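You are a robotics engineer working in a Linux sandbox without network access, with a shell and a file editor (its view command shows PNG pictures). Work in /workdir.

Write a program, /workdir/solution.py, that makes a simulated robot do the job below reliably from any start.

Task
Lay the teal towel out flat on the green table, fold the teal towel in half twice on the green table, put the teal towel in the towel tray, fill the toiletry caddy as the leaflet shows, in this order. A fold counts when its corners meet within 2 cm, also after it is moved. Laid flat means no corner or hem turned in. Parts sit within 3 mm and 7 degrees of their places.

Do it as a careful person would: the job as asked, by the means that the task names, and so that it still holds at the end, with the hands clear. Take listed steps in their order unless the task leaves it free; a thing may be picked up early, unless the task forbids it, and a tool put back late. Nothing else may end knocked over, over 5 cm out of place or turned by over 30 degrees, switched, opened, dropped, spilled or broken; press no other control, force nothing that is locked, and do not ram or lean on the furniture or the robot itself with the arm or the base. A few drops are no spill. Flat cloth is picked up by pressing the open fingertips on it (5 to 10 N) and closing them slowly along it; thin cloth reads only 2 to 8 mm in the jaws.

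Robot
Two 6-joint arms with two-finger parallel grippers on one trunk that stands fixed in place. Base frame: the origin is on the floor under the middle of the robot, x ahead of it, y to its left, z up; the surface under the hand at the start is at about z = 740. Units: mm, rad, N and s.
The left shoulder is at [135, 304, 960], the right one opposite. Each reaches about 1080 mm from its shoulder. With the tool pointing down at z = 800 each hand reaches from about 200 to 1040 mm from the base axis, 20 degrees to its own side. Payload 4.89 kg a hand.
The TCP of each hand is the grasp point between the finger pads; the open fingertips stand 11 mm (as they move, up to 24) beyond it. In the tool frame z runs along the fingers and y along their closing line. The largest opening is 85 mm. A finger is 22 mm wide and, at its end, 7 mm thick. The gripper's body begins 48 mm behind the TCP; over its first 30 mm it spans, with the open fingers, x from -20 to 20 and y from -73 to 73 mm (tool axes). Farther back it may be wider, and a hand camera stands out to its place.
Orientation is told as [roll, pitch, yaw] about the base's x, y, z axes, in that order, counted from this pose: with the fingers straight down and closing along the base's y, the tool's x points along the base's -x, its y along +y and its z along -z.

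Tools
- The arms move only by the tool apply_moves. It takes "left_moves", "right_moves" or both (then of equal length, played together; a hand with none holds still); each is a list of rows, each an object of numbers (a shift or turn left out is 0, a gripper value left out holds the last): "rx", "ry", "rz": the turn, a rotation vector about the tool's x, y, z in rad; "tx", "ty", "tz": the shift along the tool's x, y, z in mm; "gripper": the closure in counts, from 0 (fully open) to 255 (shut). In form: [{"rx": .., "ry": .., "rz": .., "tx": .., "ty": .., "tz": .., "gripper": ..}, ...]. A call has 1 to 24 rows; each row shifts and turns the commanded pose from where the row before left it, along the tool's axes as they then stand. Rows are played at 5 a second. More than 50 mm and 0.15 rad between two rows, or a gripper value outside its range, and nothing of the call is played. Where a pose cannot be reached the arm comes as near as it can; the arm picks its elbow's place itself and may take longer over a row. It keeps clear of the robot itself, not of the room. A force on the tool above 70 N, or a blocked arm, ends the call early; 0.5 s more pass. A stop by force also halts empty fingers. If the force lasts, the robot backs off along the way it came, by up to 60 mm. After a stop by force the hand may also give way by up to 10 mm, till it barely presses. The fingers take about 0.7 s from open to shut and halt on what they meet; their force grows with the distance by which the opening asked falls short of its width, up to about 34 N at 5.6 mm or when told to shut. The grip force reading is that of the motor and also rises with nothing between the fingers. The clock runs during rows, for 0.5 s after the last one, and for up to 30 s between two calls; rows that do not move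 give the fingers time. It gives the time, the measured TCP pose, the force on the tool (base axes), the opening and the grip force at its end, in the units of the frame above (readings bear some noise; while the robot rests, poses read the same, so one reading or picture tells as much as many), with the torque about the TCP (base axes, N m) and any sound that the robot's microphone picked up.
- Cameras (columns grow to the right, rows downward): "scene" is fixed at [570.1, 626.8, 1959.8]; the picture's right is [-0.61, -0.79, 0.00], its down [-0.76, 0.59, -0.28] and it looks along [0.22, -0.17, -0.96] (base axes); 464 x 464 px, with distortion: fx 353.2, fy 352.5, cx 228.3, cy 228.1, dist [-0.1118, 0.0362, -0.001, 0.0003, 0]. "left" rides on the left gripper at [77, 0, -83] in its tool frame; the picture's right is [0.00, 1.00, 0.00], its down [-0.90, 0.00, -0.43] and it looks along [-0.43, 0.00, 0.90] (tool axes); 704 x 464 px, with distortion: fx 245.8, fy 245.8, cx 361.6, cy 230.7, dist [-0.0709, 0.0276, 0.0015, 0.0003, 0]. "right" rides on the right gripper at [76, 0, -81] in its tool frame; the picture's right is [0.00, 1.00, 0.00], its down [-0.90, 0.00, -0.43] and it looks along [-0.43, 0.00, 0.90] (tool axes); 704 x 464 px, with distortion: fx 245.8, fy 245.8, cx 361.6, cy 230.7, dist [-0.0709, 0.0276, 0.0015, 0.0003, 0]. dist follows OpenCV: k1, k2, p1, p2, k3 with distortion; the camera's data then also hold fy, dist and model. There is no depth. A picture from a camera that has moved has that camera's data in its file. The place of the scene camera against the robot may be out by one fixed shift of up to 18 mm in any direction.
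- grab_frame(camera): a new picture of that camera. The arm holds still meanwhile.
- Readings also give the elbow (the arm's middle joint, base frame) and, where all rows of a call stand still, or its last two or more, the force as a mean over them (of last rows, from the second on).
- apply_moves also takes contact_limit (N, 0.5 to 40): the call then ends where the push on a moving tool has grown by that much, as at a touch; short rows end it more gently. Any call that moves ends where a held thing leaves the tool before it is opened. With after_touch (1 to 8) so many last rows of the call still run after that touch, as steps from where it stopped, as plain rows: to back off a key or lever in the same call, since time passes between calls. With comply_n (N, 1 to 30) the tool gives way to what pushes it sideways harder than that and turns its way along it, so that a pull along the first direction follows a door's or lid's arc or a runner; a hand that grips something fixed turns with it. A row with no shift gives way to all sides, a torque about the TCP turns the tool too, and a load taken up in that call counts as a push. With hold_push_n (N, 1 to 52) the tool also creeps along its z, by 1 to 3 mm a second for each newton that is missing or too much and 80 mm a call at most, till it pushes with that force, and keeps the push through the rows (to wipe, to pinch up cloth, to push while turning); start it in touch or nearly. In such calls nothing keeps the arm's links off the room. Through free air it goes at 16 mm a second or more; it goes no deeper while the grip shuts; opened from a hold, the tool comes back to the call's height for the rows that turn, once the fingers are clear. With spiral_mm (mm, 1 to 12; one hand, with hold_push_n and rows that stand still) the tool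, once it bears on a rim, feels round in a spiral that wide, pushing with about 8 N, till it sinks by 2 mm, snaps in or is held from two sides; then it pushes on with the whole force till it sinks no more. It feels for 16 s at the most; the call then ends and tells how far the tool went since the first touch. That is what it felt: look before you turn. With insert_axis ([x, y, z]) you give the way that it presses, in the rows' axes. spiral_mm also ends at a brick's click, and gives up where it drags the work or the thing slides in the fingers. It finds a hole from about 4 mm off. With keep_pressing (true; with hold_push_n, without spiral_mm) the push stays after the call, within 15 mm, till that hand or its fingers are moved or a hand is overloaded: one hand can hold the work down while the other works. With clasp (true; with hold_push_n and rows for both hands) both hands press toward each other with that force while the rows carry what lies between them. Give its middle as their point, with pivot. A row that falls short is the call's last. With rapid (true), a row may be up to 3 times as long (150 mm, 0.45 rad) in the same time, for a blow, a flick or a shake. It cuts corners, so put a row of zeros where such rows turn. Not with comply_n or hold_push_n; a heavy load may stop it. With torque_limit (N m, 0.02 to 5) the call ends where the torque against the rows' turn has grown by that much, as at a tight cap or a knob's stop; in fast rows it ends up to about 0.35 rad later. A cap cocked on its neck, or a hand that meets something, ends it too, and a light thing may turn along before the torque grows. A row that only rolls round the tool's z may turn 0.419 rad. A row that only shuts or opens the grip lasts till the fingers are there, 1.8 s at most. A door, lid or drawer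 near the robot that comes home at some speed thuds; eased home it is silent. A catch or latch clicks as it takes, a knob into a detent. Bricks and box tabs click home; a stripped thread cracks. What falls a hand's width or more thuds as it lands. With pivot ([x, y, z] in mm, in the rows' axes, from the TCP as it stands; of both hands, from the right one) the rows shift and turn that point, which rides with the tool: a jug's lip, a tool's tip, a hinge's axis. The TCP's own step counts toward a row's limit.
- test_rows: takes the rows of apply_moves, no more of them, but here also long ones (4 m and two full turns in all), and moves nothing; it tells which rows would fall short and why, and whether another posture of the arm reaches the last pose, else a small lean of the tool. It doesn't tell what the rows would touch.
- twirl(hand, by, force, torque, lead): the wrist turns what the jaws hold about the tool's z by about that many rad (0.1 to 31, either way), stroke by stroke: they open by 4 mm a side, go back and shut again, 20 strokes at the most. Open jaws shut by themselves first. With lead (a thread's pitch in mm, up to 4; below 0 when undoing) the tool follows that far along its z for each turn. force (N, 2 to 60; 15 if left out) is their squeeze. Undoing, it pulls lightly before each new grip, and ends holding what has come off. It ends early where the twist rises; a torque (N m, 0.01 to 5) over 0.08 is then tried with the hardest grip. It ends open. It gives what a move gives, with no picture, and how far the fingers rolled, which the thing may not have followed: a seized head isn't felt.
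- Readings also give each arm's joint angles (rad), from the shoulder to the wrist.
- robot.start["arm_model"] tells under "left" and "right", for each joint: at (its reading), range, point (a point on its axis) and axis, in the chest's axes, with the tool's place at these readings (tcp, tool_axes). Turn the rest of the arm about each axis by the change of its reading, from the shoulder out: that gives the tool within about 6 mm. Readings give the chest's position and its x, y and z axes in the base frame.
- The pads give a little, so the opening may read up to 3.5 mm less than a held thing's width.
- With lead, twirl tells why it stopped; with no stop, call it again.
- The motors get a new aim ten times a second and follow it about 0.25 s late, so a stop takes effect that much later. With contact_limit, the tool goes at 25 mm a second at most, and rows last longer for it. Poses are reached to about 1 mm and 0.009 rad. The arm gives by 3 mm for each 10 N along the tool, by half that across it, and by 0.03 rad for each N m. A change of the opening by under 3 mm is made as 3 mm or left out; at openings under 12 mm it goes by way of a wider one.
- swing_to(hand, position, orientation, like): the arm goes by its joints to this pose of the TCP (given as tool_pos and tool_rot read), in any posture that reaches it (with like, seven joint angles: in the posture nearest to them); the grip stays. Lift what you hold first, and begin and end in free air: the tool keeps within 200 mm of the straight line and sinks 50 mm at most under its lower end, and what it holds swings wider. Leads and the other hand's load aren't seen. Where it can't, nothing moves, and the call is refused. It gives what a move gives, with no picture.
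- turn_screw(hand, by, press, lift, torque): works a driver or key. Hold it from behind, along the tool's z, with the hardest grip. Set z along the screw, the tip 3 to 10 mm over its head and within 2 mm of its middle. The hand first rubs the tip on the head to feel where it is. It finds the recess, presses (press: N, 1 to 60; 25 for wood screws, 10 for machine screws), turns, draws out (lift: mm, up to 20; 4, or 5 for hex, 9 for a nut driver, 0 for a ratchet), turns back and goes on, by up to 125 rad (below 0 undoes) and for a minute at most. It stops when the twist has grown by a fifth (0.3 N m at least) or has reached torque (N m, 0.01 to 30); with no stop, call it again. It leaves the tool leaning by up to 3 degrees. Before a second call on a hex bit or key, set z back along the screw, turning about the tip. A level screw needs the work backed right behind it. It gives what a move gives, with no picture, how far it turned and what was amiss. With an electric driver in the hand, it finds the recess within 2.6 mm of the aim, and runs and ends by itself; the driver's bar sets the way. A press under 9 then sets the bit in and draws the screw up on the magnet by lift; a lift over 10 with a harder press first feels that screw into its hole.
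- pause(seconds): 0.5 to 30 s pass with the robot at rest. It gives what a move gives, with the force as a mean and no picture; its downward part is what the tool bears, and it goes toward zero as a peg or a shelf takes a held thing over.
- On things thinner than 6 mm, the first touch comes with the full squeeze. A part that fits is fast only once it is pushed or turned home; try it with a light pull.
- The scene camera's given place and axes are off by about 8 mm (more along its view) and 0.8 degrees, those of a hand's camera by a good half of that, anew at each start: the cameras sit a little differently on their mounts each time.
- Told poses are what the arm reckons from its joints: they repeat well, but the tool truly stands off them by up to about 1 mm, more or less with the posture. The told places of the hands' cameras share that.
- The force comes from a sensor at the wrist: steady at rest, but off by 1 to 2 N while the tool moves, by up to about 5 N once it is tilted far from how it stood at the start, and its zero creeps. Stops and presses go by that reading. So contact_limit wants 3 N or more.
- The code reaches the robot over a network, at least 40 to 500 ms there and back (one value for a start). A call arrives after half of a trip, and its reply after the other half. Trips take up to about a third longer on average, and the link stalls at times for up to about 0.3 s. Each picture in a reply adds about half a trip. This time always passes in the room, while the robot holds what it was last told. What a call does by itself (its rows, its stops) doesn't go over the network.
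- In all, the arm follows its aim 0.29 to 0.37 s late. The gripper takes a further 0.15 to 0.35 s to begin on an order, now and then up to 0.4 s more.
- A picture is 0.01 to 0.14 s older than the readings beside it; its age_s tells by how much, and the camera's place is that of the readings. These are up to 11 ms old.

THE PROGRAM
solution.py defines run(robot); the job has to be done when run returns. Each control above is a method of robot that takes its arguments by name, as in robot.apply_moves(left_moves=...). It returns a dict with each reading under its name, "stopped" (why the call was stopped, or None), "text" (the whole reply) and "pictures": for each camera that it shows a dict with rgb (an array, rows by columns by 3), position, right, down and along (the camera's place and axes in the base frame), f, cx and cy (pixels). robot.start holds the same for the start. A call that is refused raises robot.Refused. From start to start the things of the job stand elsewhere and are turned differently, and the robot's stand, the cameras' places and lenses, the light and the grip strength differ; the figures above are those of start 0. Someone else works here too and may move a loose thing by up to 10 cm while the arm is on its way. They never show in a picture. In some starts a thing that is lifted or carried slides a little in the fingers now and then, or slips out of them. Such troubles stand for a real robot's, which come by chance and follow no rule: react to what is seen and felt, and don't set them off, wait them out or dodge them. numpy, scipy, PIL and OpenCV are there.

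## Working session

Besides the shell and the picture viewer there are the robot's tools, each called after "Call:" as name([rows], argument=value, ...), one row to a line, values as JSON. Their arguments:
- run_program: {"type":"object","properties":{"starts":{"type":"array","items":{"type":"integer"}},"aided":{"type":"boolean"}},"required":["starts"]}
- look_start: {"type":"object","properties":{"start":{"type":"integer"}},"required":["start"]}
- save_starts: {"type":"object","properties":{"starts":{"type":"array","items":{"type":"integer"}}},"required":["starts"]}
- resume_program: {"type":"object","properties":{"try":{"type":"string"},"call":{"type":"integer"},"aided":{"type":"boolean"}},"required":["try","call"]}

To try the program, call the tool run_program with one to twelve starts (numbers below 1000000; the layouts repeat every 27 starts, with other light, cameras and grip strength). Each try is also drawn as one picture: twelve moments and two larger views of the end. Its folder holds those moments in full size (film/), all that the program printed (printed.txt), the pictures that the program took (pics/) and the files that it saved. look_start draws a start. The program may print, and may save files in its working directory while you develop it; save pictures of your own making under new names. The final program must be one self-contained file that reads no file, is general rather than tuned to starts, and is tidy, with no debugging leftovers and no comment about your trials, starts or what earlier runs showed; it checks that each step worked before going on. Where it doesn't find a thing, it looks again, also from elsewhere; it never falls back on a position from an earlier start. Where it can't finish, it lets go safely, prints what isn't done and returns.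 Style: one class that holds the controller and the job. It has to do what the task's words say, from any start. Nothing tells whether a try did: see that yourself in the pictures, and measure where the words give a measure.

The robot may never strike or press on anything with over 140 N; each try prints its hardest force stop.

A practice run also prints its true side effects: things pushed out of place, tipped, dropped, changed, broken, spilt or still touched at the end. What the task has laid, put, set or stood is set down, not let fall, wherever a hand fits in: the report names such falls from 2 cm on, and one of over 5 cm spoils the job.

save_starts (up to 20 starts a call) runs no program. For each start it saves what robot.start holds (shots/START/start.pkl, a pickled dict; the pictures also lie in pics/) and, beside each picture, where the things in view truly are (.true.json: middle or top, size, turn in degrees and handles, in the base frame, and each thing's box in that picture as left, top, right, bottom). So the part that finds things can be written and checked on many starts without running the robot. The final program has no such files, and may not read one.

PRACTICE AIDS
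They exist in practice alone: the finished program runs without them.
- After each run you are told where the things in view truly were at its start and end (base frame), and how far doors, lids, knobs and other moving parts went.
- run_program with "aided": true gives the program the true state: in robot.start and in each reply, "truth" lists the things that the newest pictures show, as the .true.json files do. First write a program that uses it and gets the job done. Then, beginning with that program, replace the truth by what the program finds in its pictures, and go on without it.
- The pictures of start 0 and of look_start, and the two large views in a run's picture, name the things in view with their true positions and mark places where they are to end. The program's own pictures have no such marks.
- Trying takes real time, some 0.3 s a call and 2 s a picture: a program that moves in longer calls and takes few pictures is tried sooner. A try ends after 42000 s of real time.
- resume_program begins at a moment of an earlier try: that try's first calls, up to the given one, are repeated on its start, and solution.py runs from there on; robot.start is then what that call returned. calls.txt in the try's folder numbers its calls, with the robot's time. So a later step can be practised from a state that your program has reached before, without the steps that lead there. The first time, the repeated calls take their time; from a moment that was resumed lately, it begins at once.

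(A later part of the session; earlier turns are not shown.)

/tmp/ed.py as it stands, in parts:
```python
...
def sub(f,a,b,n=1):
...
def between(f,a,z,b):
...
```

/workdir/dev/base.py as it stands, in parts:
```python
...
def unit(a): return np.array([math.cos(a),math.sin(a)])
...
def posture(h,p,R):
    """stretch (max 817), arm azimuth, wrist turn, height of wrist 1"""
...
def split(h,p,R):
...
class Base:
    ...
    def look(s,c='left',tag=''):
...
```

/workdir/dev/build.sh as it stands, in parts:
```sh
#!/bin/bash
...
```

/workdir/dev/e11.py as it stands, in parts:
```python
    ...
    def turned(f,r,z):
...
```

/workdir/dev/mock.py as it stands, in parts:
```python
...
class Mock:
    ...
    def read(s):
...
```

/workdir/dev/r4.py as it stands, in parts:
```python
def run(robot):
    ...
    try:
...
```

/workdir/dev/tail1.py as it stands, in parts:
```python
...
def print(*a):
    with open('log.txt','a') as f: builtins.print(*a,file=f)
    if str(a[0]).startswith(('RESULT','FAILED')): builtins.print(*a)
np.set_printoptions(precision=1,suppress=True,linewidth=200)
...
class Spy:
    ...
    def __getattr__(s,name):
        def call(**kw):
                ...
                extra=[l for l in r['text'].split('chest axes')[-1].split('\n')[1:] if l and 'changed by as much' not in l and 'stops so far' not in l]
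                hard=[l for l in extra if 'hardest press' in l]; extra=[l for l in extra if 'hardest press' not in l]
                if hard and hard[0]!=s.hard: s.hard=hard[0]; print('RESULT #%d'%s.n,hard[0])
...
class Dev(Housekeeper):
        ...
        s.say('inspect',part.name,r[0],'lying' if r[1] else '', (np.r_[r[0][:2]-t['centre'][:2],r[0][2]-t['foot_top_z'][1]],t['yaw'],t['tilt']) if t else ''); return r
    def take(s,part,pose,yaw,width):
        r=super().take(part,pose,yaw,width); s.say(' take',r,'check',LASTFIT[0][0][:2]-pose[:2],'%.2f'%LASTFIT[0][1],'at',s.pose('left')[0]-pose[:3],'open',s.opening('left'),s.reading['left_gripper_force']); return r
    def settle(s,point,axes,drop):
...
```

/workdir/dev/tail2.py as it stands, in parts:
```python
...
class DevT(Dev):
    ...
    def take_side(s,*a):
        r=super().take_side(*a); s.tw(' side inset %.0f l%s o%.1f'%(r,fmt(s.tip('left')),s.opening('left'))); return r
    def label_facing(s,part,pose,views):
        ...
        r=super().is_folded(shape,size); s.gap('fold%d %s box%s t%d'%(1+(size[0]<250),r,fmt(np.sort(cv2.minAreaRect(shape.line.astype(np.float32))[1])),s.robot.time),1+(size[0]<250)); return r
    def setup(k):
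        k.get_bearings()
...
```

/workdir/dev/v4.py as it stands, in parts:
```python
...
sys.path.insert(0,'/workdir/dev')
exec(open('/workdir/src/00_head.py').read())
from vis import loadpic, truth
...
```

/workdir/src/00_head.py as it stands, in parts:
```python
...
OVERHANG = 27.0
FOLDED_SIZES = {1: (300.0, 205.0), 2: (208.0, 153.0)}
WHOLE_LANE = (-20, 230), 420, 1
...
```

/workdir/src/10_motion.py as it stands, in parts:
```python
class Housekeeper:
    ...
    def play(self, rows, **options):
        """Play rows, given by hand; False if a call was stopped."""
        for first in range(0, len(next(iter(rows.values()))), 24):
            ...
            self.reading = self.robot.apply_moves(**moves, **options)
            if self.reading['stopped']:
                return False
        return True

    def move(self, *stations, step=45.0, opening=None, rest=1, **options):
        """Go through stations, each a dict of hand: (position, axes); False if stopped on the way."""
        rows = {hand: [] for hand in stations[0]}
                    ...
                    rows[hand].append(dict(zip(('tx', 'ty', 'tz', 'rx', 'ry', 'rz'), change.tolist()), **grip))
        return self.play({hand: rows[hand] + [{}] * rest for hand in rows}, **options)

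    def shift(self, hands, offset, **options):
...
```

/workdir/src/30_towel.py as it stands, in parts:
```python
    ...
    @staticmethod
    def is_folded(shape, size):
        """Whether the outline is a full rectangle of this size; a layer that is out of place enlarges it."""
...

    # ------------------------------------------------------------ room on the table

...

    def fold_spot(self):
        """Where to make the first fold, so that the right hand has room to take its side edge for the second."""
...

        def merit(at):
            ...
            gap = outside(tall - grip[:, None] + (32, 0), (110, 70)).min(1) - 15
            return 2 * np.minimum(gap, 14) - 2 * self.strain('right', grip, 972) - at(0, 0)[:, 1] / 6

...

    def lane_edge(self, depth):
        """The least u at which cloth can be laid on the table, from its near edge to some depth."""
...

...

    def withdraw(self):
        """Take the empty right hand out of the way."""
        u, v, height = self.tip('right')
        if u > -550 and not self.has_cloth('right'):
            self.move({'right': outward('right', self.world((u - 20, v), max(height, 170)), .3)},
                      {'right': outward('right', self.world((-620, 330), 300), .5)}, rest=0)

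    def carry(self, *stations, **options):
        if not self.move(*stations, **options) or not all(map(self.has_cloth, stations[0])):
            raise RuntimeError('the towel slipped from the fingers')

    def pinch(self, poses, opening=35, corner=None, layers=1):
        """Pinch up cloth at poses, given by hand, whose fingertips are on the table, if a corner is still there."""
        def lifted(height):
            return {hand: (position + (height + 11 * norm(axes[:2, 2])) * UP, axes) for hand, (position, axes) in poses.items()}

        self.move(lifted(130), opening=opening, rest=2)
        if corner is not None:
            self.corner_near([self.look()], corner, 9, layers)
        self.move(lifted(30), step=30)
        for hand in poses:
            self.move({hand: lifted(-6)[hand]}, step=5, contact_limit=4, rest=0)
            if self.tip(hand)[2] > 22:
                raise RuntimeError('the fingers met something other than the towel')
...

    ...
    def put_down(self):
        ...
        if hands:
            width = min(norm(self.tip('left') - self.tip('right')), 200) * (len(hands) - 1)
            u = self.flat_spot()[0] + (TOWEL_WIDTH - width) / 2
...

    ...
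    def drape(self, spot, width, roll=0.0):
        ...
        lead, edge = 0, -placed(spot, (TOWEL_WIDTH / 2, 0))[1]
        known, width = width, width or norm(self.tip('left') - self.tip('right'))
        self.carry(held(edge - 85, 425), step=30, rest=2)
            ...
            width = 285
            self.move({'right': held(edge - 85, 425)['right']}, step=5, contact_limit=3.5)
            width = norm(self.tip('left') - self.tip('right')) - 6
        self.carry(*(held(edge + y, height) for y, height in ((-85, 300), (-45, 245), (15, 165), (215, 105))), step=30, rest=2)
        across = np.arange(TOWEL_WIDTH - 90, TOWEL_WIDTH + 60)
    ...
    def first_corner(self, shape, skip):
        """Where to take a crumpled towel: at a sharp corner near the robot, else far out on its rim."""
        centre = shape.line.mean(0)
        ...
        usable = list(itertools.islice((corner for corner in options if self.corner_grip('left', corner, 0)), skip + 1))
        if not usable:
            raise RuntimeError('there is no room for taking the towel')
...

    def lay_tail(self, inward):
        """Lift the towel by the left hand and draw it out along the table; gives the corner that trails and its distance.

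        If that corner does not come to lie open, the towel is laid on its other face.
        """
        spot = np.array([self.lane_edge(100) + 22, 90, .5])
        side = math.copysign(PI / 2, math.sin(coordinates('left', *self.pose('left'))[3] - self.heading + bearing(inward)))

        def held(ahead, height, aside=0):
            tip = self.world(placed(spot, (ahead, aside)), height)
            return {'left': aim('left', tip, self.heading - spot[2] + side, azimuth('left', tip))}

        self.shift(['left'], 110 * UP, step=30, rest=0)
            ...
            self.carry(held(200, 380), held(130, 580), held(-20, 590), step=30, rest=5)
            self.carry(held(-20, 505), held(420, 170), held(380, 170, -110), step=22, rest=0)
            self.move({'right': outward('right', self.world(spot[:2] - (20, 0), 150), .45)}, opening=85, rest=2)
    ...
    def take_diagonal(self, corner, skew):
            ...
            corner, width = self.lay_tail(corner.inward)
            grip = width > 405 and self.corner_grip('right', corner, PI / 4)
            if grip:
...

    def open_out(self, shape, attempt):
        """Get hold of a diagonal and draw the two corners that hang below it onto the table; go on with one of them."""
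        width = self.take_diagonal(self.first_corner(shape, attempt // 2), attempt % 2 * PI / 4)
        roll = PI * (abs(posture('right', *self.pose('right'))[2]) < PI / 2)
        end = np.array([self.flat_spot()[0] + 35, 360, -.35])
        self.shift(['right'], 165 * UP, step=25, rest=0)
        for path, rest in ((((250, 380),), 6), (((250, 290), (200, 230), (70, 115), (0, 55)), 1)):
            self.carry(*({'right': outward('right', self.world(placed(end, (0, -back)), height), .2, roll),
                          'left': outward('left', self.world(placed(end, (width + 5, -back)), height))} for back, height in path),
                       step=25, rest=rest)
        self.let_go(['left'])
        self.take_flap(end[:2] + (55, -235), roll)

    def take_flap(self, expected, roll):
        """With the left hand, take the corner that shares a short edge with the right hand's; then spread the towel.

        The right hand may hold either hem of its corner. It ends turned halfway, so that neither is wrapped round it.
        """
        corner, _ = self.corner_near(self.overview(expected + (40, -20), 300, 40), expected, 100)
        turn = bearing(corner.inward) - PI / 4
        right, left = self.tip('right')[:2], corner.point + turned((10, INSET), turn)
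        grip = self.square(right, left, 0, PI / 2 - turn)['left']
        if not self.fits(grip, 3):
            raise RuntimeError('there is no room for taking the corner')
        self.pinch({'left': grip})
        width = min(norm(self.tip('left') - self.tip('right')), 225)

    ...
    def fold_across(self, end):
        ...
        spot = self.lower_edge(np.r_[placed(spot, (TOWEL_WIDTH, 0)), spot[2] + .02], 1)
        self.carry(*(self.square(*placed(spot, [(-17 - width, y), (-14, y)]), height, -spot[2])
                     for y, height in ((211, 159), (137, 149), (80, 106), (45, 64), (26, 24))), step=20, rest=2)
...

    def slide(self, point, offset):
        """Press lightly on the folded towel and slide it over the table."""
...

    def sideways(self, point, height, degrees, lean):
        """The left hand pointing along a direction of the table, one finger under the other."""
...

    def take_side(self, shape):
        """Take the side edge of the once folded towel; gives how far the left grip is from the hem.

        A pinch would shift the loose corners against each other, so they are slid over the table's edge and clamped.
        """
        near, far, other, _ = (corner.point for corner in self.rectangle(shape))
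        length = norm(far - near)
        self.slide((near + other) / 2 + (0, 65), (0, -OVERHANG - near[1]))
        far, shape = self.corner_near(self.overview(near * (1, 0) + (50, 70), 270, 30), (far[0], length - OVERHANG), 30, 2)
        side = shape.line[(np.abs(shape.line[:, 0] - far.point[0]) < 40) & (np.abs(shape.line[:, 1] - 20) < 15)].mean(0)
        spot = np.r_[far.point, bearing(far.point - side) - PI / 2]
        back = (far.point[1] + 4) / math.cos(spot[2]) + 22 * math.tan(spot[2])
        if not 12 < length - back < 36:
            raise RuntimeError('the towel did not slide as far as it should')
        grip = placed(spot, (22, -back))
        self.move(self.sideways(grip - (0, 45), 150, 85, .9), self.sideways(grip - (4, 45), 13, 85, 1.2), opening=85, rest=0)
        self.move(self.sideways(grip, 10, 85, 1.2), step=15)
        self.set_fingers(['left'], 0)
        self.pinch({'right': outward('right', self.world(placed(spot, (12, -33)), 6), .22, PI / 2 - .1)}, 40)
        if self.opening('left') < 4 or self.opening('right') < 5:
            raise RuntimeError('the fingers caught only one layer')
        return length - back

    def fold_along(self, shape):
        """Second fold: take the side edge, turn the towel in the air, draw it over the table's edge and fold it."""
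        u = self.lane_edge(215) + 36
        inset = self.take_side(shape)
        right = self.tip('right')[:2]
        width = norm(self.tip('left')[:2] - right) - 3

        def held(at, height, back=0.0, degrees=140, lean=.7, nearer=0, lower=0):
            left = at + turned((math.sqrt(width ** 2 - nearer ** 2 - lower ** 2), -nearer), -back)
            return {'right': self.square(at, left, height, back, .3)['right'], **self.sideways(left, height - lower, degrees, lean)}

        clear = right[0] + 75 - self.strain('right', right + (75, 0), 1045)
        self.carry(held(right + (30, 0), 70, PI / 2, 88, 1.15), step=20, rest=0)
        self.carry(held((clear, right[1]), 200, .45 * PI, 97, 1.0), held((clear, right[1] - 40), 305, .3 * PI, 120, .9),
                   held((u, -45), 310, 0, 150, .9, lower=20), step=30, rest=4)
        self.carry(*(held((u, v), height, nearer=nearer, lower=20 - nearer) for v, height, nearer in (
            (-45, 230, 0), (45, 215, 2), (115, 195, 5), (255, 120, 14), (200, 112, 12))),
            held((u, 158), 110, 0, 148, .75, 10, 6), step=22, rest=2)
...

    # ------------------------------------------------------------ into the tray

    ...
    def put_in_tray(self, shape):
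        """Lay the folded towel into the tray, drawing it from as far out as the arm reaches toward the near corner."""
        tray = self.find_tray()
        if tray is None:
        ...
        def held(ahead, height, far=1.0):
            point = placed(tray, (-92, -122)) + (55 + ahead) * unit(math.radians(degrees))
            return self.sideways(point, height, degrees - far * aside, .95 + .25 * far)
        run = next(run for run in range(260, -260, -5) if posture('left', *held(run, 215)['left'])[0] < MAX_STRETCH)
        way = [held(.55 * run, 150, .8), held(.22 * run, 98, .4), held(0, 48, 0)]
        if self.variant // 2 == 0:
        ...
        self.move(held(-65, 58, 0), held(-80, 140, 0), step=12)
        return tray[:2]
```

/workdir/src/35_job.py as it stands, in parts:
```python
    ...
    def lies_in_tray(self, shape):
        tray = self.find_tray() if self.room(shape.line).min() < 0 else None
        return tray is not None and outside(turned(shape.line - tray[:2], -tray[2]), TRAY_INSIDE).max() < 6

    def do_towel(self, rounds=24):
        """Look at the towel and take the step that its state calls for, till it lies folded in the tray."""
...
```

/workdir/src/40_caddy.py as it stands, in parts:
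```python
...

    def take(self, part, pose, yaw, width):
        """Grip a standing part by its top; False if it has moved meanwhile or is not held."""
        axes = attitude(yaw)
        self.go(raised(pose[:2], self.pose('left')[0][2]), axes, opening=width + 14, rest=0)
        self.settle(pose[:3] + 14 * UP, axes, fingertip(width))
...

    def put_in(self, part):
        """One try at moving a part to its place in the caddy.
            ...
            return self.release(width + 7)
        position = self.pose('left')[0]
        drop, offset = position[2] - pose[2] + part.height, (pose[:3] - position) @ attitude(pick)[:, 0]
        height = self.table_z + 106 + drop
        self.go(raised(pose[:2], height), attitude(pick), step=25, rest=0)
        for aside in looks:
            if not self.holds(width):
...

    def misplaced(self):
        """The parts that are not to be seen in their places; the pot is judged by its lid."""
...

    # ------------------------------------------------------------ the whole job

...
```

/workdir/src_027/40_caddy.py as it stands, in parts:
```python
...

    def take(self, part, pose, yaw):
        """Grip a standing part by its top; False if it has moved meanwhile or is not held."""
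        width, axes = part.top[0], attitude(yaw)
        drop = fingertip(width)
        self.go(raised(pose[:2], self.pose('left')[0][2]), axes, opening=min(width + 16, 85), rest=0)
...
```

```bash
cd /workdir; cat > /tmp/e1.py <<'EOF'
exec(open('/tmp/ed.py').read())
# ---- 1 shortfalls
sub('10_motion.py','''            if self.reading['stopped']:
                return False
        return True
''','''            if self.reading['stopped'] or 'out of reach' in self.reading['text']:
                break
        return not self.reading['stopped']
''')
sub('10_motion.py','"""Play rows, given by hand; False if a call was stopped."""','"""Play rows, given by hand, as far as they are in reach; False if a call was stopped."""')
sub('10_motion.py','False if stopped on the way."""','False if the hands did not get there."""')
sub('10_motion.py','''        return self.play({hand: rows[hand] + [{}] * rest for hand in rows}, **options)
''','''        return (self.play({hand: rows[hand] + [{}] * rest for hand in rows}, **options)
                and all(norm(self.pose(hand)[0] - at[hand][0]) < 50 for hand in rows))
''')
between('30_towel.py','    def withdraw(self):','    def pinch(','''    def withdraw(self):
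        """Take the empty right hand out of the way, at first straight back from the other arm."""
        position, axes = self.pose('right')
        if self.tip('right')[0] > -550 and not self.has_cloth('right'):
            back = raised(position[:2] - 70 * unit(azimuth('right', position)), max(position[2], self.table_z + 185))
            self.move({'right': (back, axes)}, {'right': outward('right', self.world((-620, 330), 300), .5)}, rest=0)

    def carry(self, *stations, **options):
        if not self.move(*stations, **options):
            raise RuntimeError('an arm was held up')
        if not all(map(self.has_cloth, stations[0])):
            raise RuntimeError('the towel slipped from the fingers')

    def span(self):
        return norm(self.tip('left') - self.tip('right'))

    def tauten(self, hand, station):
        """Draw one hand toward its pose in a station till the cloth between the hands is taut; gives their distance."""
        self.move({hand: station[hand]}, step=5, contact_limit=3.5)
        return self.span()

''')
sub('30_towel.py','def pinch(self, poses, opening=35, corner=None, layers=1):','def pinch(self, poses, opening=35, corner=None, heap=22):')
sub('30_towel.py','''        self.move(lifted(130), opening=opening, rest=2)
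        if corner is not None:
            self.corner_near([self.look()], corner, 9, layers)
        self.move(lifted(30), step=30)
''','''        if not self.move(lifted(130), opening=opening, rest=2):
            raise RuntimeError('an arm was held up')
        if corner is not None:
            self.corner_near([self.look()], corner, 9)
        self.move(lifted(heap + 8), step=30)
''')
sub('30_towel.py','if self.tip(hand)[2] > 22:','if self.tip(hand)[2] > heap:')
sub('30_towel.py',"width = min(norm(self.tip('left') - self.tip('right')), 200) * (len(hands) - 1)","width = min(self.span(), 200) * (len(hands) - 1)")
sub('30_towel.py',"known, width = width, width or norm(self.tip('left') - self.tip('right'))","known, width = width, width or self.span()")
sub('30_towel.py','''            self.move({'right': held(edge - 85, 425)['right']}, step=5, contact_limit=3.5)
            width = norm(self.tip('left') - self.tip('right')) - 6
''','''            width = self.tauten('right', held(edge - 85, 425)) - 6
''')
sub('30_towel.py',"width = min(norm(self.tip('left') - self.tip('right')), 225)","width = min(self.span(), 225)")
sub('30_towel.py','''        def held(ahead, height, aside=0):
            tip = self.world(placed(spot, (ahead, aside)), height)
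            return {'left': aim('left', tip, self.heading - spot[2] + side, azimuth('left', tip))}
''','''        def held(ahead, height, aside=0, lean=0.0):
            tip = self.world(placed(spot, (ahead, aside)), height)
            return {'left': aim('left', tip, self.heading - spot[2] + side, azimuth('left', tip), lean)}
''')
sub('30_towel.py','held(380, 170, -110), step=22','held(380, 170, -110, .6), step=22')
sub('30_towel.py','''        If that corner does not come to lie open, the towel is laid on its other face.
''','''        If that corner does not come to lie open, the towel is laid on its other face.
        The hand ends leaning, which lifts its elbow out of the right arm's way.
''')
# ---- 3 flatten
sub('30_towel.py','grip = width > 405 and','grip = width > 388 and')
between('30_towel.py','        if not usable:','    def lay_tail','''        return usable[skip % len(usable)] if usable else None

    def fetch(self, shape):
        """Take the towel well inside its rim, as near to the arm as can be, and lay it in the free lane."""
        points = shape.line + .45 * (shape.line.mean(0) - shape.line)
        self.pinch({'left': outward('left', self.world(points[self.strain('left', points, 0).argmin()]))}, 50, heap=55)
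        self.shift(['left'], 330 * UP, step=25)
        self.put_down()

''')
sub('30_towel.py','else far out on its rim."""','else far out on its rim; None without room."""')
between('30_towel.py','    def open_out(','    def take_flap','''    def open_out(self, shape, attempt):
        """Get hold of a diagonal and draw the two corners that hang below it onto the table; go on with one of them."""
        corner = self.first_corner(shape, attempt // 2)
        if corner is None or attempt % 5 == 4:
            return self.fetch(shape)
        width = self.take_diagonal(corner, attempt % 2 * PI / 4)
        roll = PI * (abs(posture('right', *self.pose('right'))[2]) < PI / 2)
        end = np.array([self.flat_spot()[0] + 35, 360, -.35])

        def held(back, height, width):
            return {'right': outward('right', self.world(placed(end, (0, -back)), height), .2, roll),
                    'left': outward('left', self.world(placed(end, (width, -back)), height))}

        self.shift(['right'], 165 * UP, step=25, rest=0)
        self.carry(held(250, 380, width - 25), step=25, rest=4)
        width = self.tauten('left', held(250, 380, 500)) - 12
        if width < 408:
            raise RuntimeError('the hands do not hold a diagonal of the towel')
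        self.carry(*(held(back, height, width) for back, height in ((250, 370), (250, 290), (200, 230), (70, 115), (0, 55))), step=25)
        self.let_go(['left'])
        self.take_flap(end[:2] + (55, -235), roll)

''')
# ---- 2 fold spot, side
sub('30_towel.py',"return 2 * np.minimum(gap, 14) - 2 * self.strain('right', grip, 972) - at(0, 0)[:, 1] / 6","return 2 * np.minimum(gap, 14) + self.ease_of_side_grip(grip) - at(0, 0)[:, 1] / 6")
between('30_towel.py','    def fold_spot(self):','    def lane_edge','''    def ease_of_side_grip(self, grips):
        """How well the right hand can pinch at these points of the table, by room for it and by its reach."""
        tall = np.array([self.on_table(pose) for pose, _ in self.last_seen.values() if pose[2] > self.table_z + 45] + [(0, 1e4)])
        gap = outside(tall - grips[:, None] + (32, 0), (110, 70)).min(1) - 15
        return 2 * np.minimum(gap, 14) + 2 * np.minimum(self.room(grips), 44) - self.strain('right', grips, 975) ** 2 / 40

    def fold_spot(self):
        """Where to make the first fold, so that the right hand can take its side edge for the second."""
        return self.choose_spot((TOWEL_WIDTH + 6, 240), 14, 15, lambda at: (
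            self.ease_of_side_grip(at(16, 172) - at(0, 0) * (0, 1) - (0, OVERHANG)) - at(0, 0)[:, 1] / 6))

''')
sub('30_towel.py','[(-17 - width, y), (-14, y)]','[(-14 - width, y - 4), (-11, y)]')
between('30_towel.py','    def slide(','    def sideways','''    def slide(self, point, offset, opening=70):
        """Press lightly on something low at a point of the table, and slide it by an offset."""
        tip = self.world(point)
        yaw = self.heading + PI / 2 + PI * (not self.can_turn_to(tip[:2], self.heading + PI / 2))
        self.go(*aim('left', tip + 110 * UP, yaw, 0), opening=opening, rest=0)
        self.go(*aim('left', tip + 38 * UP, yaw, 0), step=25)
        self.go(*aim('left', tip - 12 * UP, yaw, 0), step=4, contact_limit=3.5, rest=0)
        self.shift(['left'], self.world(offset) - self.world((0, 0)), step=12, hold_push_n=3, rest=2)
        self.shift(['left'], 90 * UP, step=25, rest=0)

''')
between('30_towel.py','    def take_side(','    # ------------------------------------------------------------ into the tray','''    def take_side(self, shape):
        """Take the side edge of the once folded towel.

        A pinch would shift the loose corners against each other, so they are slid over the table's edge and clamped.
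        """
        near, far, other, _ = (corner.point for corner in self.rectangle(shape))
        hem = shape.line[np.abs(shape.line[:, 0] - near[0] - 25) < 20, 1].min()
        offsets = np.array([(u, -OVERHANG - hem) for u in range(-30, 60, 2)])
        offset = offsets[(self.ease_of_side_grip(far + offsets + (12, -33)) - np.abs(offsets[:, 0]) / 5).argmax()]
        self.slide((near + other) / 2 + (0, 65), offset)
        corner, shape = self.corner_near(self.overview(far + offset + (50, -110), 270, 30), far + offset, 30, 2)
        side = shape.line[(np.abs(shape.line[:, 0] - corner.point[0]) < 40) & (np.abs(shape.line[:, 1] - 20) < 15)].mean(0)
        spot = np.r_[corner.point, bearing(corner.point - side) - PI / 2]
        back = (spot[1] + 4) / math.cos(spot[2]) + 22 * math.tan(spot[2])
        if not 12 < far[1] - hem - back < 34:
            raise RuntimeError('the towel did not slide as far as it should')
        grip = placed(spot, (22, -back))
        self.move(self.sideways(grip - (0, 45), 150, 85, .9), self.sideways(grip - (4, 45), 6, 85, 1.33), opening=85, rest=0)
        self.move(self.sideways(grip, 6, 85, 1.33), step=15)
        self.set_fingers(['left'], 0)
        self.pinch({'right': outward('right', self.world(placed(spot, (12, -33)), 6), .22, PI / 2 - .1)}, 40)
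        if self.opening('left') < 4 or self.opening('right') < 5:
            raise RuntimeError('the fingers caught only one layer')

    def fold_along(self, shape):
        """Second fold: take the side edge, turn the towel in the air, draw it over the table's edge and fold it."""
        u = self.lane_edge(330 if self.variant % 2 else 215) + 36
        self.take_side(shape)
        right = self.tip('right')[:2]
        width = self.span() - 3

        def held(at, height, back=0.0, degrees=140, lean=.7, nearer=0, lower=0):
            left = at + turned((math.sqrt(width ** 2 - nearer ** 2 - lower ** 2), -nearer), -back)
            return {'right': self.square(at, left, height, back, .3)['right'], **self.sideways(left, height - lower, degrees, lean)}

        clear = right[0] + 75 - self.strain('right', right + (75, 0), 1045)
        self.carry(held(right + (30, 0), 70, PI / 2, 88, 1.15), step=20, rest=0)
        self.carry(held((clear, right[1]), 200, .45 * PI, 97, 1.0), held((clear, right[1] - 40), 305, .3 * PI, 120, .9),
                   held((u, -45), 310, 0, 150, .9, lower=20), step=30, rest=4)
        way = (((-45, 130, 0), (20, 75, 4), (200, 55, 12), (300, 50, 16), (255, 95, 14), (200, 112, 12)) if self.variant % 2 else
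               ((-45, 230, 0), (45, 215, 2), (115, 195, 5), (255, 120, 14), (200, 112, 12)))
        self.carry(*(held((u, v), height, nearer=nearer, lower=20 - nearer) for v, height, nearer in way),
                   held((u, 158), 110, 0, 148, .75, 10, 6), step=22, rest=2)
        spot = np.array([u + width + 20, 48, 0])
        for arc in (((110, 104, 148, .75, 8), (70, 79, 155, .8, 9), (46, 53, 162, .85, 10)), ((29, 32, 165, .85, 12),)):
            spot = self.lower_edge(spot, 2)
            self.carry(*(held(placed(spot, (-13 - width, y + nearer * (len(arc) == 1))), height, -spot[2], degrees, lean, nearer)
                         for y, height, degrees, lean, nearer in arc), step=20, rest=2)
        self.set_fingers(['left'], 30)
        self.shift(['left'], -60 * self.pose('left')[1][:, 2] - 12 * UP, step=15, rest=0)
        self.let_go(HANDS)
        return placed(spot, (-TOWEL_LENGTH / 4, TOWEL_WIDTH / 4))

''')
# ---- 5 tray
sub('30_towel.py','placed(tray, (-92, -122))','placed(tray, (-84, -112))')
between('30_towel.py','        way = [held(.55 * run','        return tray[:2]','''        pace = 70 if self.variant // 2 else 48
        self.carry(held(run - 2 * pace, 235), held(run - 2 * pace, 228), step=30, rest=6)
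        self.carry(held(run - pace, 228), held(run, 224), held(run - 5, 195),
                   *(held(part * run, height, far) for part, height, far in (
                       (.78, 172, .9), (.55, 150, .8), (.38, 124, .6), (.22, 98, .4), (.1, 72, .2), (0, 48, 0))),
                   step=pace + 1, rest=2, **({'rapid': True} if pace > 50 else {}))
        self.set_fingers(['left'], 44)
        self.move(held(-60, 76, 0), held(-75, 150, 0), step=12)
''')
EOF
python3 /tmp/e1.py; grep -n "arc" src/30_towel.py | head
```

```text
474:        for arc in (((110, 104, 148, .75, 8), (70, 79, 155, .8, 9), (46, 53, 162, .85, 10)), ((29, 32, 165, .85, 12),)):
476:            self.carry(*(held(placed(spot, (-13 - width, y + nearer * (len(arc) == 1))), height, -spot[2], degrees, lean, nearer)
477:                         for y, height, degrees, lean, nearer in arc), step=20, rest=2)
```

```bash
cd /workdir; cat > /tmp/e2.py <<'EOF'
exec(open('/tmp/ed.py').read())
sub('30_towel.py','(70, 79, 155, .8, 9), (46, 53, 162, .85, 10)), ((29, 32, 165, .85, 12),))','(70, 79, 155, .8, 9), (46, 53, 162, .85, 10)), ((40, 32, 165, .85, 12),))')
sub('30_towel.py','y + nearer * (len(arc) == 1))','y)')
sub('00_head.py','FOLDED_SIZES = {1: (300.0, 205.0), 2: (208.0, 153.0)}','FOLDED_SIZES = {1: (208.0, 304.0), 2: (151.0, 208.0)}')
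between('30_towel.py','    def is_folded(','    # ------------------------------------------------------------ room on the table','''    def is_folded(shape, folds, slack):
        """Whether the outline is a full rectangle of the size after so many folds; a layer that is out of place enlarges it."""
        sides = np.sort(cv2.minAreaRect(shape.line.astype(np.float32))[1])
        excess = sides - FOLDED_SIZES[folds]
        return excess.max() < slack and excess.min() > -8 - slack and shape.area > (.9 - slack / 150) * sides.prod()

''')
between('35_job.py','    def do_towel(',None,'''    def do_towel(self, rounds=40):
        """Look at the towel and take the step that its state calls for, till it lies folded in the tray.

        A poor fold is made anew; each time, the next one is judged a little less strictly.
        """
        folds, lays, mishaps, slack = 0, 0, 0, 6.0
        for _ in range(rounds):
            shape = self.see_towel(*self.towel_view)
            self.towel_view = WHOLE_LANE
            stowed = folds == 2 and self.room(shape.line).min() < -8 and shape.line[:, 0].max() > 200
            if folds and not self.is_folded(shape, folds, slack + 10 * stowed):
                shape = self.see_towel(shape.line.mean(0), 330, 2 * folds + stowed)
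                if not self.is_folded(shape, folds, slack + 10 * stowed):
                    folds, slack = 0, slack + 1
                    continue
            if stowed and self.lies_in_tray(shape):
                return
            end = self.free_end(shape)
            if stowed or mishaps > 2:
                folds, end = 0, None
            try:
                if folds == 2:
                    self.towel_view = self.put_in_tray(shape), 300, 5
                elif folds == 1:
                    self.towel_view, folds = (self.fold_along(shape), 260, 4), 2
                elif end and self.is_flat(shape):
                    self.towel_view, folds, lays = (self.fold_across(end), 330, 2), 1, 0
                elif end and lays < 3:
                    lays += 1
                    self.spread(self.take_end(*end))
                else:
                    lays = 0
                    self.open_out(shape, mishaps)
                mishaps = 0
            except RuntimeError as mishap:
                print(f'Trying again: {mishap}.')
                mishaps += 1
                self.put_down()
        raise RuntimeError('the towel does not lie folded in its tray')
''')
sub('35_job.py',"tray = self.find_tray() if self.room(shape.line).min() < 0 else None","tray = self.find_tray()")
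# ---- 6 caddy
between('40_caddy.py','    def put_in(self, part):',"        position = self.pose('left')[0]\n        drop, offset",'''    def nudge(self, part, pose):
        """Slide a low part to where the fingers have more room beside it, without pushing it off the board."""
        rim = pose[:2] + turned(outline(part.top)[0], pose[3])
        on_board = pose[2] > self.table_z + part.height + BOARD_HEIGHT / 2

        def merit(offset):
            gaps = [self.gap_to_others(part, rim + way * offset, 0) for way in (.3, .6, 1)]
            overhang = on_board * max(self.room(self.on_table(rim + offset)).max(), 0)
            return 3 * min(*gaps, 0) + min(gaps[-1], 25) + self.choose_yaws(part, pose + np.r_[offset, 0, 0], None)[0] - 3 * overhang

        offset = max((length * unit(way) for length in (25, 40) for way in np.arange(0, 2 * PI, PI / 12)), key=merit)
        self.slide(self.on_table(pose), self.on_table(pose[:2] + offset) - self.on_table(pose), 8)
        self.last_seen[part] = pose + np.r_[offset, 0, 0], False

    def put_in(self, part, attempt):
        """One try at moving a part to its place in the caddy; what does not go in is stood on the table."""
        pose, lying, views = self.inspect(part)
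        if lying:
            return self.stand_up(part, pose, views)
        room, pick, put = self.choose_yaws(part, pose, self.label_facing(part, pose, views) if part in BOTTLES else None)
        if part.height < 25 and (room < 1.5 and attempt % 3 < 2 or attempt == 4):
            return self.nudge(part, pose)
        width = part.top[0]
        del self.last_seen[part]
        if not self.take(part, pose, pick):
            return self.release(width + 7)
''')
sub('40_caddy.py','for aside in looks:','for aside in ((0, 0), (0, -30)):')
sub('40_caddy.py','''    def take(self, part, pose, yaw, width):
        """Grip a standing part by its top; False if it has moved meanwhile or is not held."""
        axes = attitude(yaw)
''','''    def take(self, part, pose, yaw):
        """Grip a standing part by its top; False if it has moved meanwhile or is not held."""
        axes, width = attitude(yaw), part.top[0]
''')
between('40_caddy.py','    def misplaced(self):','    # ------------------------------------------------------------ the whole job','''    def find_seated(self, part, views):
        """The x, y, z, yaw of a part's top if it is to be seen in its place, else None."""
        expected = np.r_[self.place_of(part), self.caddy[2] - POCKET_DEPTH + part.seat + part.height, self.caddy[3]]
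        fitted, agreement = fit_outline(views, flat_model(*outline(part.top)), expected, (4, 4, 1, .1), (2, 1.2), far_side=True)
        if agreement < .3 or norm(fitted[:2] - expected[:2]) > 4 or abs(fitted[2] - expected[2]) > 5:
            return None
        return np.r_[fitted[:2], expected[2], fitted[3]]

    def face_label(self, part):
        """Look at a seated bottle's label and turn the bottle till it faces the caddy's front."""
        for _ in range(4):
            views = self.circle(self.place_of(part), 4)
            self.track_caddy(views)
            pose = self.find_seated(part, views)
            askew = 0 if pose is None else wrap(self.caddy[3] - PI / 2 - self.label_facing(part, pose, views))
            if abs(askew) < .06:
                return
            askew = np.clip(askew, -.8, .8)
            yaw = self.caddy[3] + PI / 2
            yaw += PI * (not all(self.can_turn_to(pose[:2], yaw + turn) for turn in np.linspace(-askew, askew, 5) / 2))
            if self.take(part, pose, yaw - askew / 2):
                self.go(self.pose('left')[0] + 2 * UP, attitude(yaw + askew / 2), rest=2)
                self.shift(['left'], -2 * UP)
            self.release(part.top[0])

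    def misplaced(self):
        """The parts that are not to be seen in their places; the pot is judged by its lid, the dish by its soap."""
        views = self.circle(self.caddy[:2], 4, 190)
        self.track_caddy(views)
        return {part for part in self.seated if self.find_seated(part, views) is None
                and not any(other.place == part.place and other.seat > part.seat for other in self.seated)}

    def do_caddy(self):
        """Put the parts in, in the leaflet's order, till all are seen in their places."""
        self.park('right')
        self.survey()
        for _ in range(3):
            for part in (part for part in PARTS if part not in self.seated):
                for attempt in range(8):
                    if part not in self.seated:
                        self.put_in(part, attempt)
                if part not in self.seated:
                    raise RuntimeError(f'the {part.name} did not go into its place')
                if part in BOTTLES:
                    self.face_label(part)
            self.seated -= self.misplaced()
            if len(self.seated) == len(PARTS):
                return
        raise RuntimeError('not all toiletries are in their places')

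''')
import re
p='/workdir/dev/tail1.py'; s=open(p).read()
s=s.replace("def take(s,part,pose,yaw,width):","def take(s,part,pose,yaw):").replace("super().take(part,pose,yaw,width)","super().take(part,pose,yaw)")
s=s.replace("                hard=[l for l in extra if","                extra+=[l for l in r['text'].split('\\n') if 'out of reach' in l]\n                hard=[l for l in extra if")
open(p,'w').write(s)
p='/workdir/dev/tail2.py'; s=open(p).read()
s=s.replace("s.tw(' side inset %.0f l%s o%.1f'%(r,fmt","s.tw(' side inset %.0f l%s o%.1f'%(0,fmt")
i=s.index("    def is_folded"); j=s.index("    def setup")
s=s[:i]+'''    forced=0
    def is_folded(s,shape,folds,slack):
        r=super().is_folded(shape,folds,slack); s.gap('fold%d v%d %s box%s t%d'%(folds,s.variant,r,fmt(np.sort(cv2.minAreaRect(shape.line.astype(np.float32))[1])),s.robot.time),folds)
        if folds==2 and s.forced:
            s.forced-=1; r=False
            if not s.forced: s.variant^=1
        return r
    def tauten(s,*a):
        b=s.span(); r=super().tauten(*a); s.tw(' tauten %.0f -> %.0f'%(b,r)); return r
    def fetch(s,*a):
        print('RESULT fetch'); super().fetch(*a)
    def nudge(s,part,pose):
        print('RESULT nudge',part.name); super().nudge(part,pose); s.say(' nudged by',s.last_seen[part][0]-pose)
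    def face_label(s,part):
        n=s.robot.n; s.say('face',part.name); super().face_label(part)
        t,c=s.T(part.name),s.T('toiletry caddy')
        print(('RESULT ' if s.robot.n-n>12 else '')+'faced',part.name,s.robot.n-n,'yaw',wrap(t['yaw']-c['yaw'],360))
'''+s[j:]
open(p,'w').write(s)
EOF
python3 /tmp/e2.py; python3 dev/mk.py 20 f 0:0; bash dev/build.sh r4; python3 dev/mock.py 0 1 2 3 7 9 12 13 15 18 22 26 2>&1 | cut -c1-170
```

```text
{2059.0: 0}
0 flat [-197.   46.    0.] fold [-191.   14.    0.]
   grips BBBBBBtBBBBB---ttt------
   lane -197.0 -197.0 room 24.0 30.0
   reach left 169 -0.67 [('stand_up', 1378)] [-486.   34.] 37
   reach left 168 -0.67 [('set_fingers', 388), ('stand_up', 1379)] [-485.   35.] 28
   time 682
1 flat [-209.   46.    0.] fold [-209.   14.    0.]
   grips BBBBBBBBBBBBBBBBBBBBBBBB
   lane -197.0 -197.0 room 12.0 12.0
   time 687
2 flat [-197.   28.    0.] fold [-191.   14.    0.]
   grips BBBBBBBBBBBBBBBBBBBBBBBB
   lane -197.0 -197.0 room 24.0 30.0
   time 677
3 flat [-209.   28.    0.] fold [-206.   14.    0.]
   grips BBBBBBBBBBBBBBBBBBBBBBBB
   lane -209.0 -209.0 room 24.0 27.0
   time 677
7 flat [-200.   46.    0.] fold [-203.   14.    0.]
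   grips BBBBBBtBBBBB---ttt------
   lane -206.0 -203.0 room 24.0 26.0
   reach left 169 -0.67 [('stand_up', 1378)] [-486.   34.] 37
   reach left 168 -0.67 [('set_fingers', 388), ('stand_up', 1379)] [-485.   35.] 28
   time 684
9 flat [-197.   46.    0.] fold [-191.   14.    0.]
   grips BBBBBBBBBBBBBBBBBBBBBBBB
   lane -197.0 -197.0 room 24.0 30.0
   time 678
12 flat [-167.   28.    0.] fold [-158.   14.    0.]
   grips BBBBBBBBBBBBBBBBBBBBBBBB
   lane -197.0 -164.0 room 9.0 50.0
   time 684
13 flat [-197.   46.    0.] fold [-191.   14.    0.]
   grips BBBBBBtBBBBB---ttt------
   lane -197.0 -197.0 room 24.0 30.0
   reach left 169 -0.67 [('stand_up', 1378)] [-486.   34.] 37
   reach left 168 -0.67 [('set_fingers', 388), ('stand_up', 1379)] [-485.   35.] 28
   time 684
15 flat [-176.   28.    0.] fold [-200.   14.    0.]
   grips BBBBBBBBBBBBBBBBBBBBBBBB
   lane -203.0 -203.0 room 10.0 27.0
   time 677
18 flat [-197.   46.    0.] fold [-191.   14.    0.]
   grips BBBBBBtBBBBB---ttt------
   lane -197.0 -197.0 room 24.0 30.0
   reach left 169 -0.67 [('stand_up', 1378)] [-486.   34.] 37
   reach left 168 -0.67 [('set_fingers', 388), ('stand_up', 1379)] [-485.   35.] 28
   time 680
22 flat [-167.    81.4   -6.9] fold [-188.   14.    0.]
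   grips BBBBBBtBBBBB---ttt------
   lane -197.0 -173.0 room 21.0 33.0
   reach left 169 -0.67 [('stand_up', 1378)] [-486.   34.] 37
   reach left 168 -0.67 [('set_fingers', 388), ('stand_up', 1379)] [-485.   35.] 28
   time 684
26 flat [-197.   46.    0.] fold [-191.   14.    0.]
   grips BtBBBBtBBBBB---ttt------
   lane -197.0 -197.0 room 24.0 30.0
   reach left 169 -0.67 [('stand_up', 1378)] [-486.   34.] 37
   reach left 168 -0.67 [('set_fingers', 388), ('stand_up', 1379)] [-485.   35.] 28
   time 681
```

```bash
cd /workdir; python3 - <<'EOF'
exec(open('/tmp/ed.py').read())
sub('35_job.py',"stowed = folds == 2 and self.room(shape.line).min() < -8 and shape.line[:, 0].max() > 200","stowed = folds == 2 and shape.line[:, 0].max() > 200")
EOF
cat > dev/mk.py <<'EOF'
import sys,pickle
# usage: mk.py ROUNDS start:variant ...   variant bit0 low drag, bit1 rapid, +4 forced refold & towel only
key=lambda n: round(sum(pickle.load(open(f'/workdir/shots/{n}/start.pkl','rb'))['left_tool_pos']),1)
var={key(a.split(':')[0]):int(a.split(':')[1]) for a in sys.argv[2:]}
open('/workdir/dev/r4.py','w').write(f'''def run(robot):
    k=DevT(Spy(robot)); v=next((v for c,v in {var}.items() if abs(sum(robot.start['left_tool_pos'])-c)<.4),0); k.variant=v%4; k.forced=v//4*2; k.setup()
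    try:
        k.do_towel({sys.argv[1]}+v//4*4); print('RESULT towel done t%d'%k.robot.time)
        if v<4: k.do_caddy()
    except RuntimeError as e: print('FAILED',e)
    k.clear_away()
''')
print(var)
EOF
sed -i "s/startswith(('RESULT','FAILED'))/startswith(('RESULT','FAILED','Trying'))/" dev/tail1.py
python3 dev/mk.py 12 0:1 1:2 7:7 9:3 12:4 13:0 15:5 16:6 18:4 20:1 22:7 26:2; bash dev/build.sh r4; cp -r src src_035
```

```text
{2059.0: 1, 2103.2: 2, 2081.0: 7, 1858.9: 3, 1995.2: 4, 2044.1: 0, 1973.3: 5, 2067.0: 6, 2121.0: 4, 1826.3: 1, 1961.3: 7, 2145.9: 2}
```

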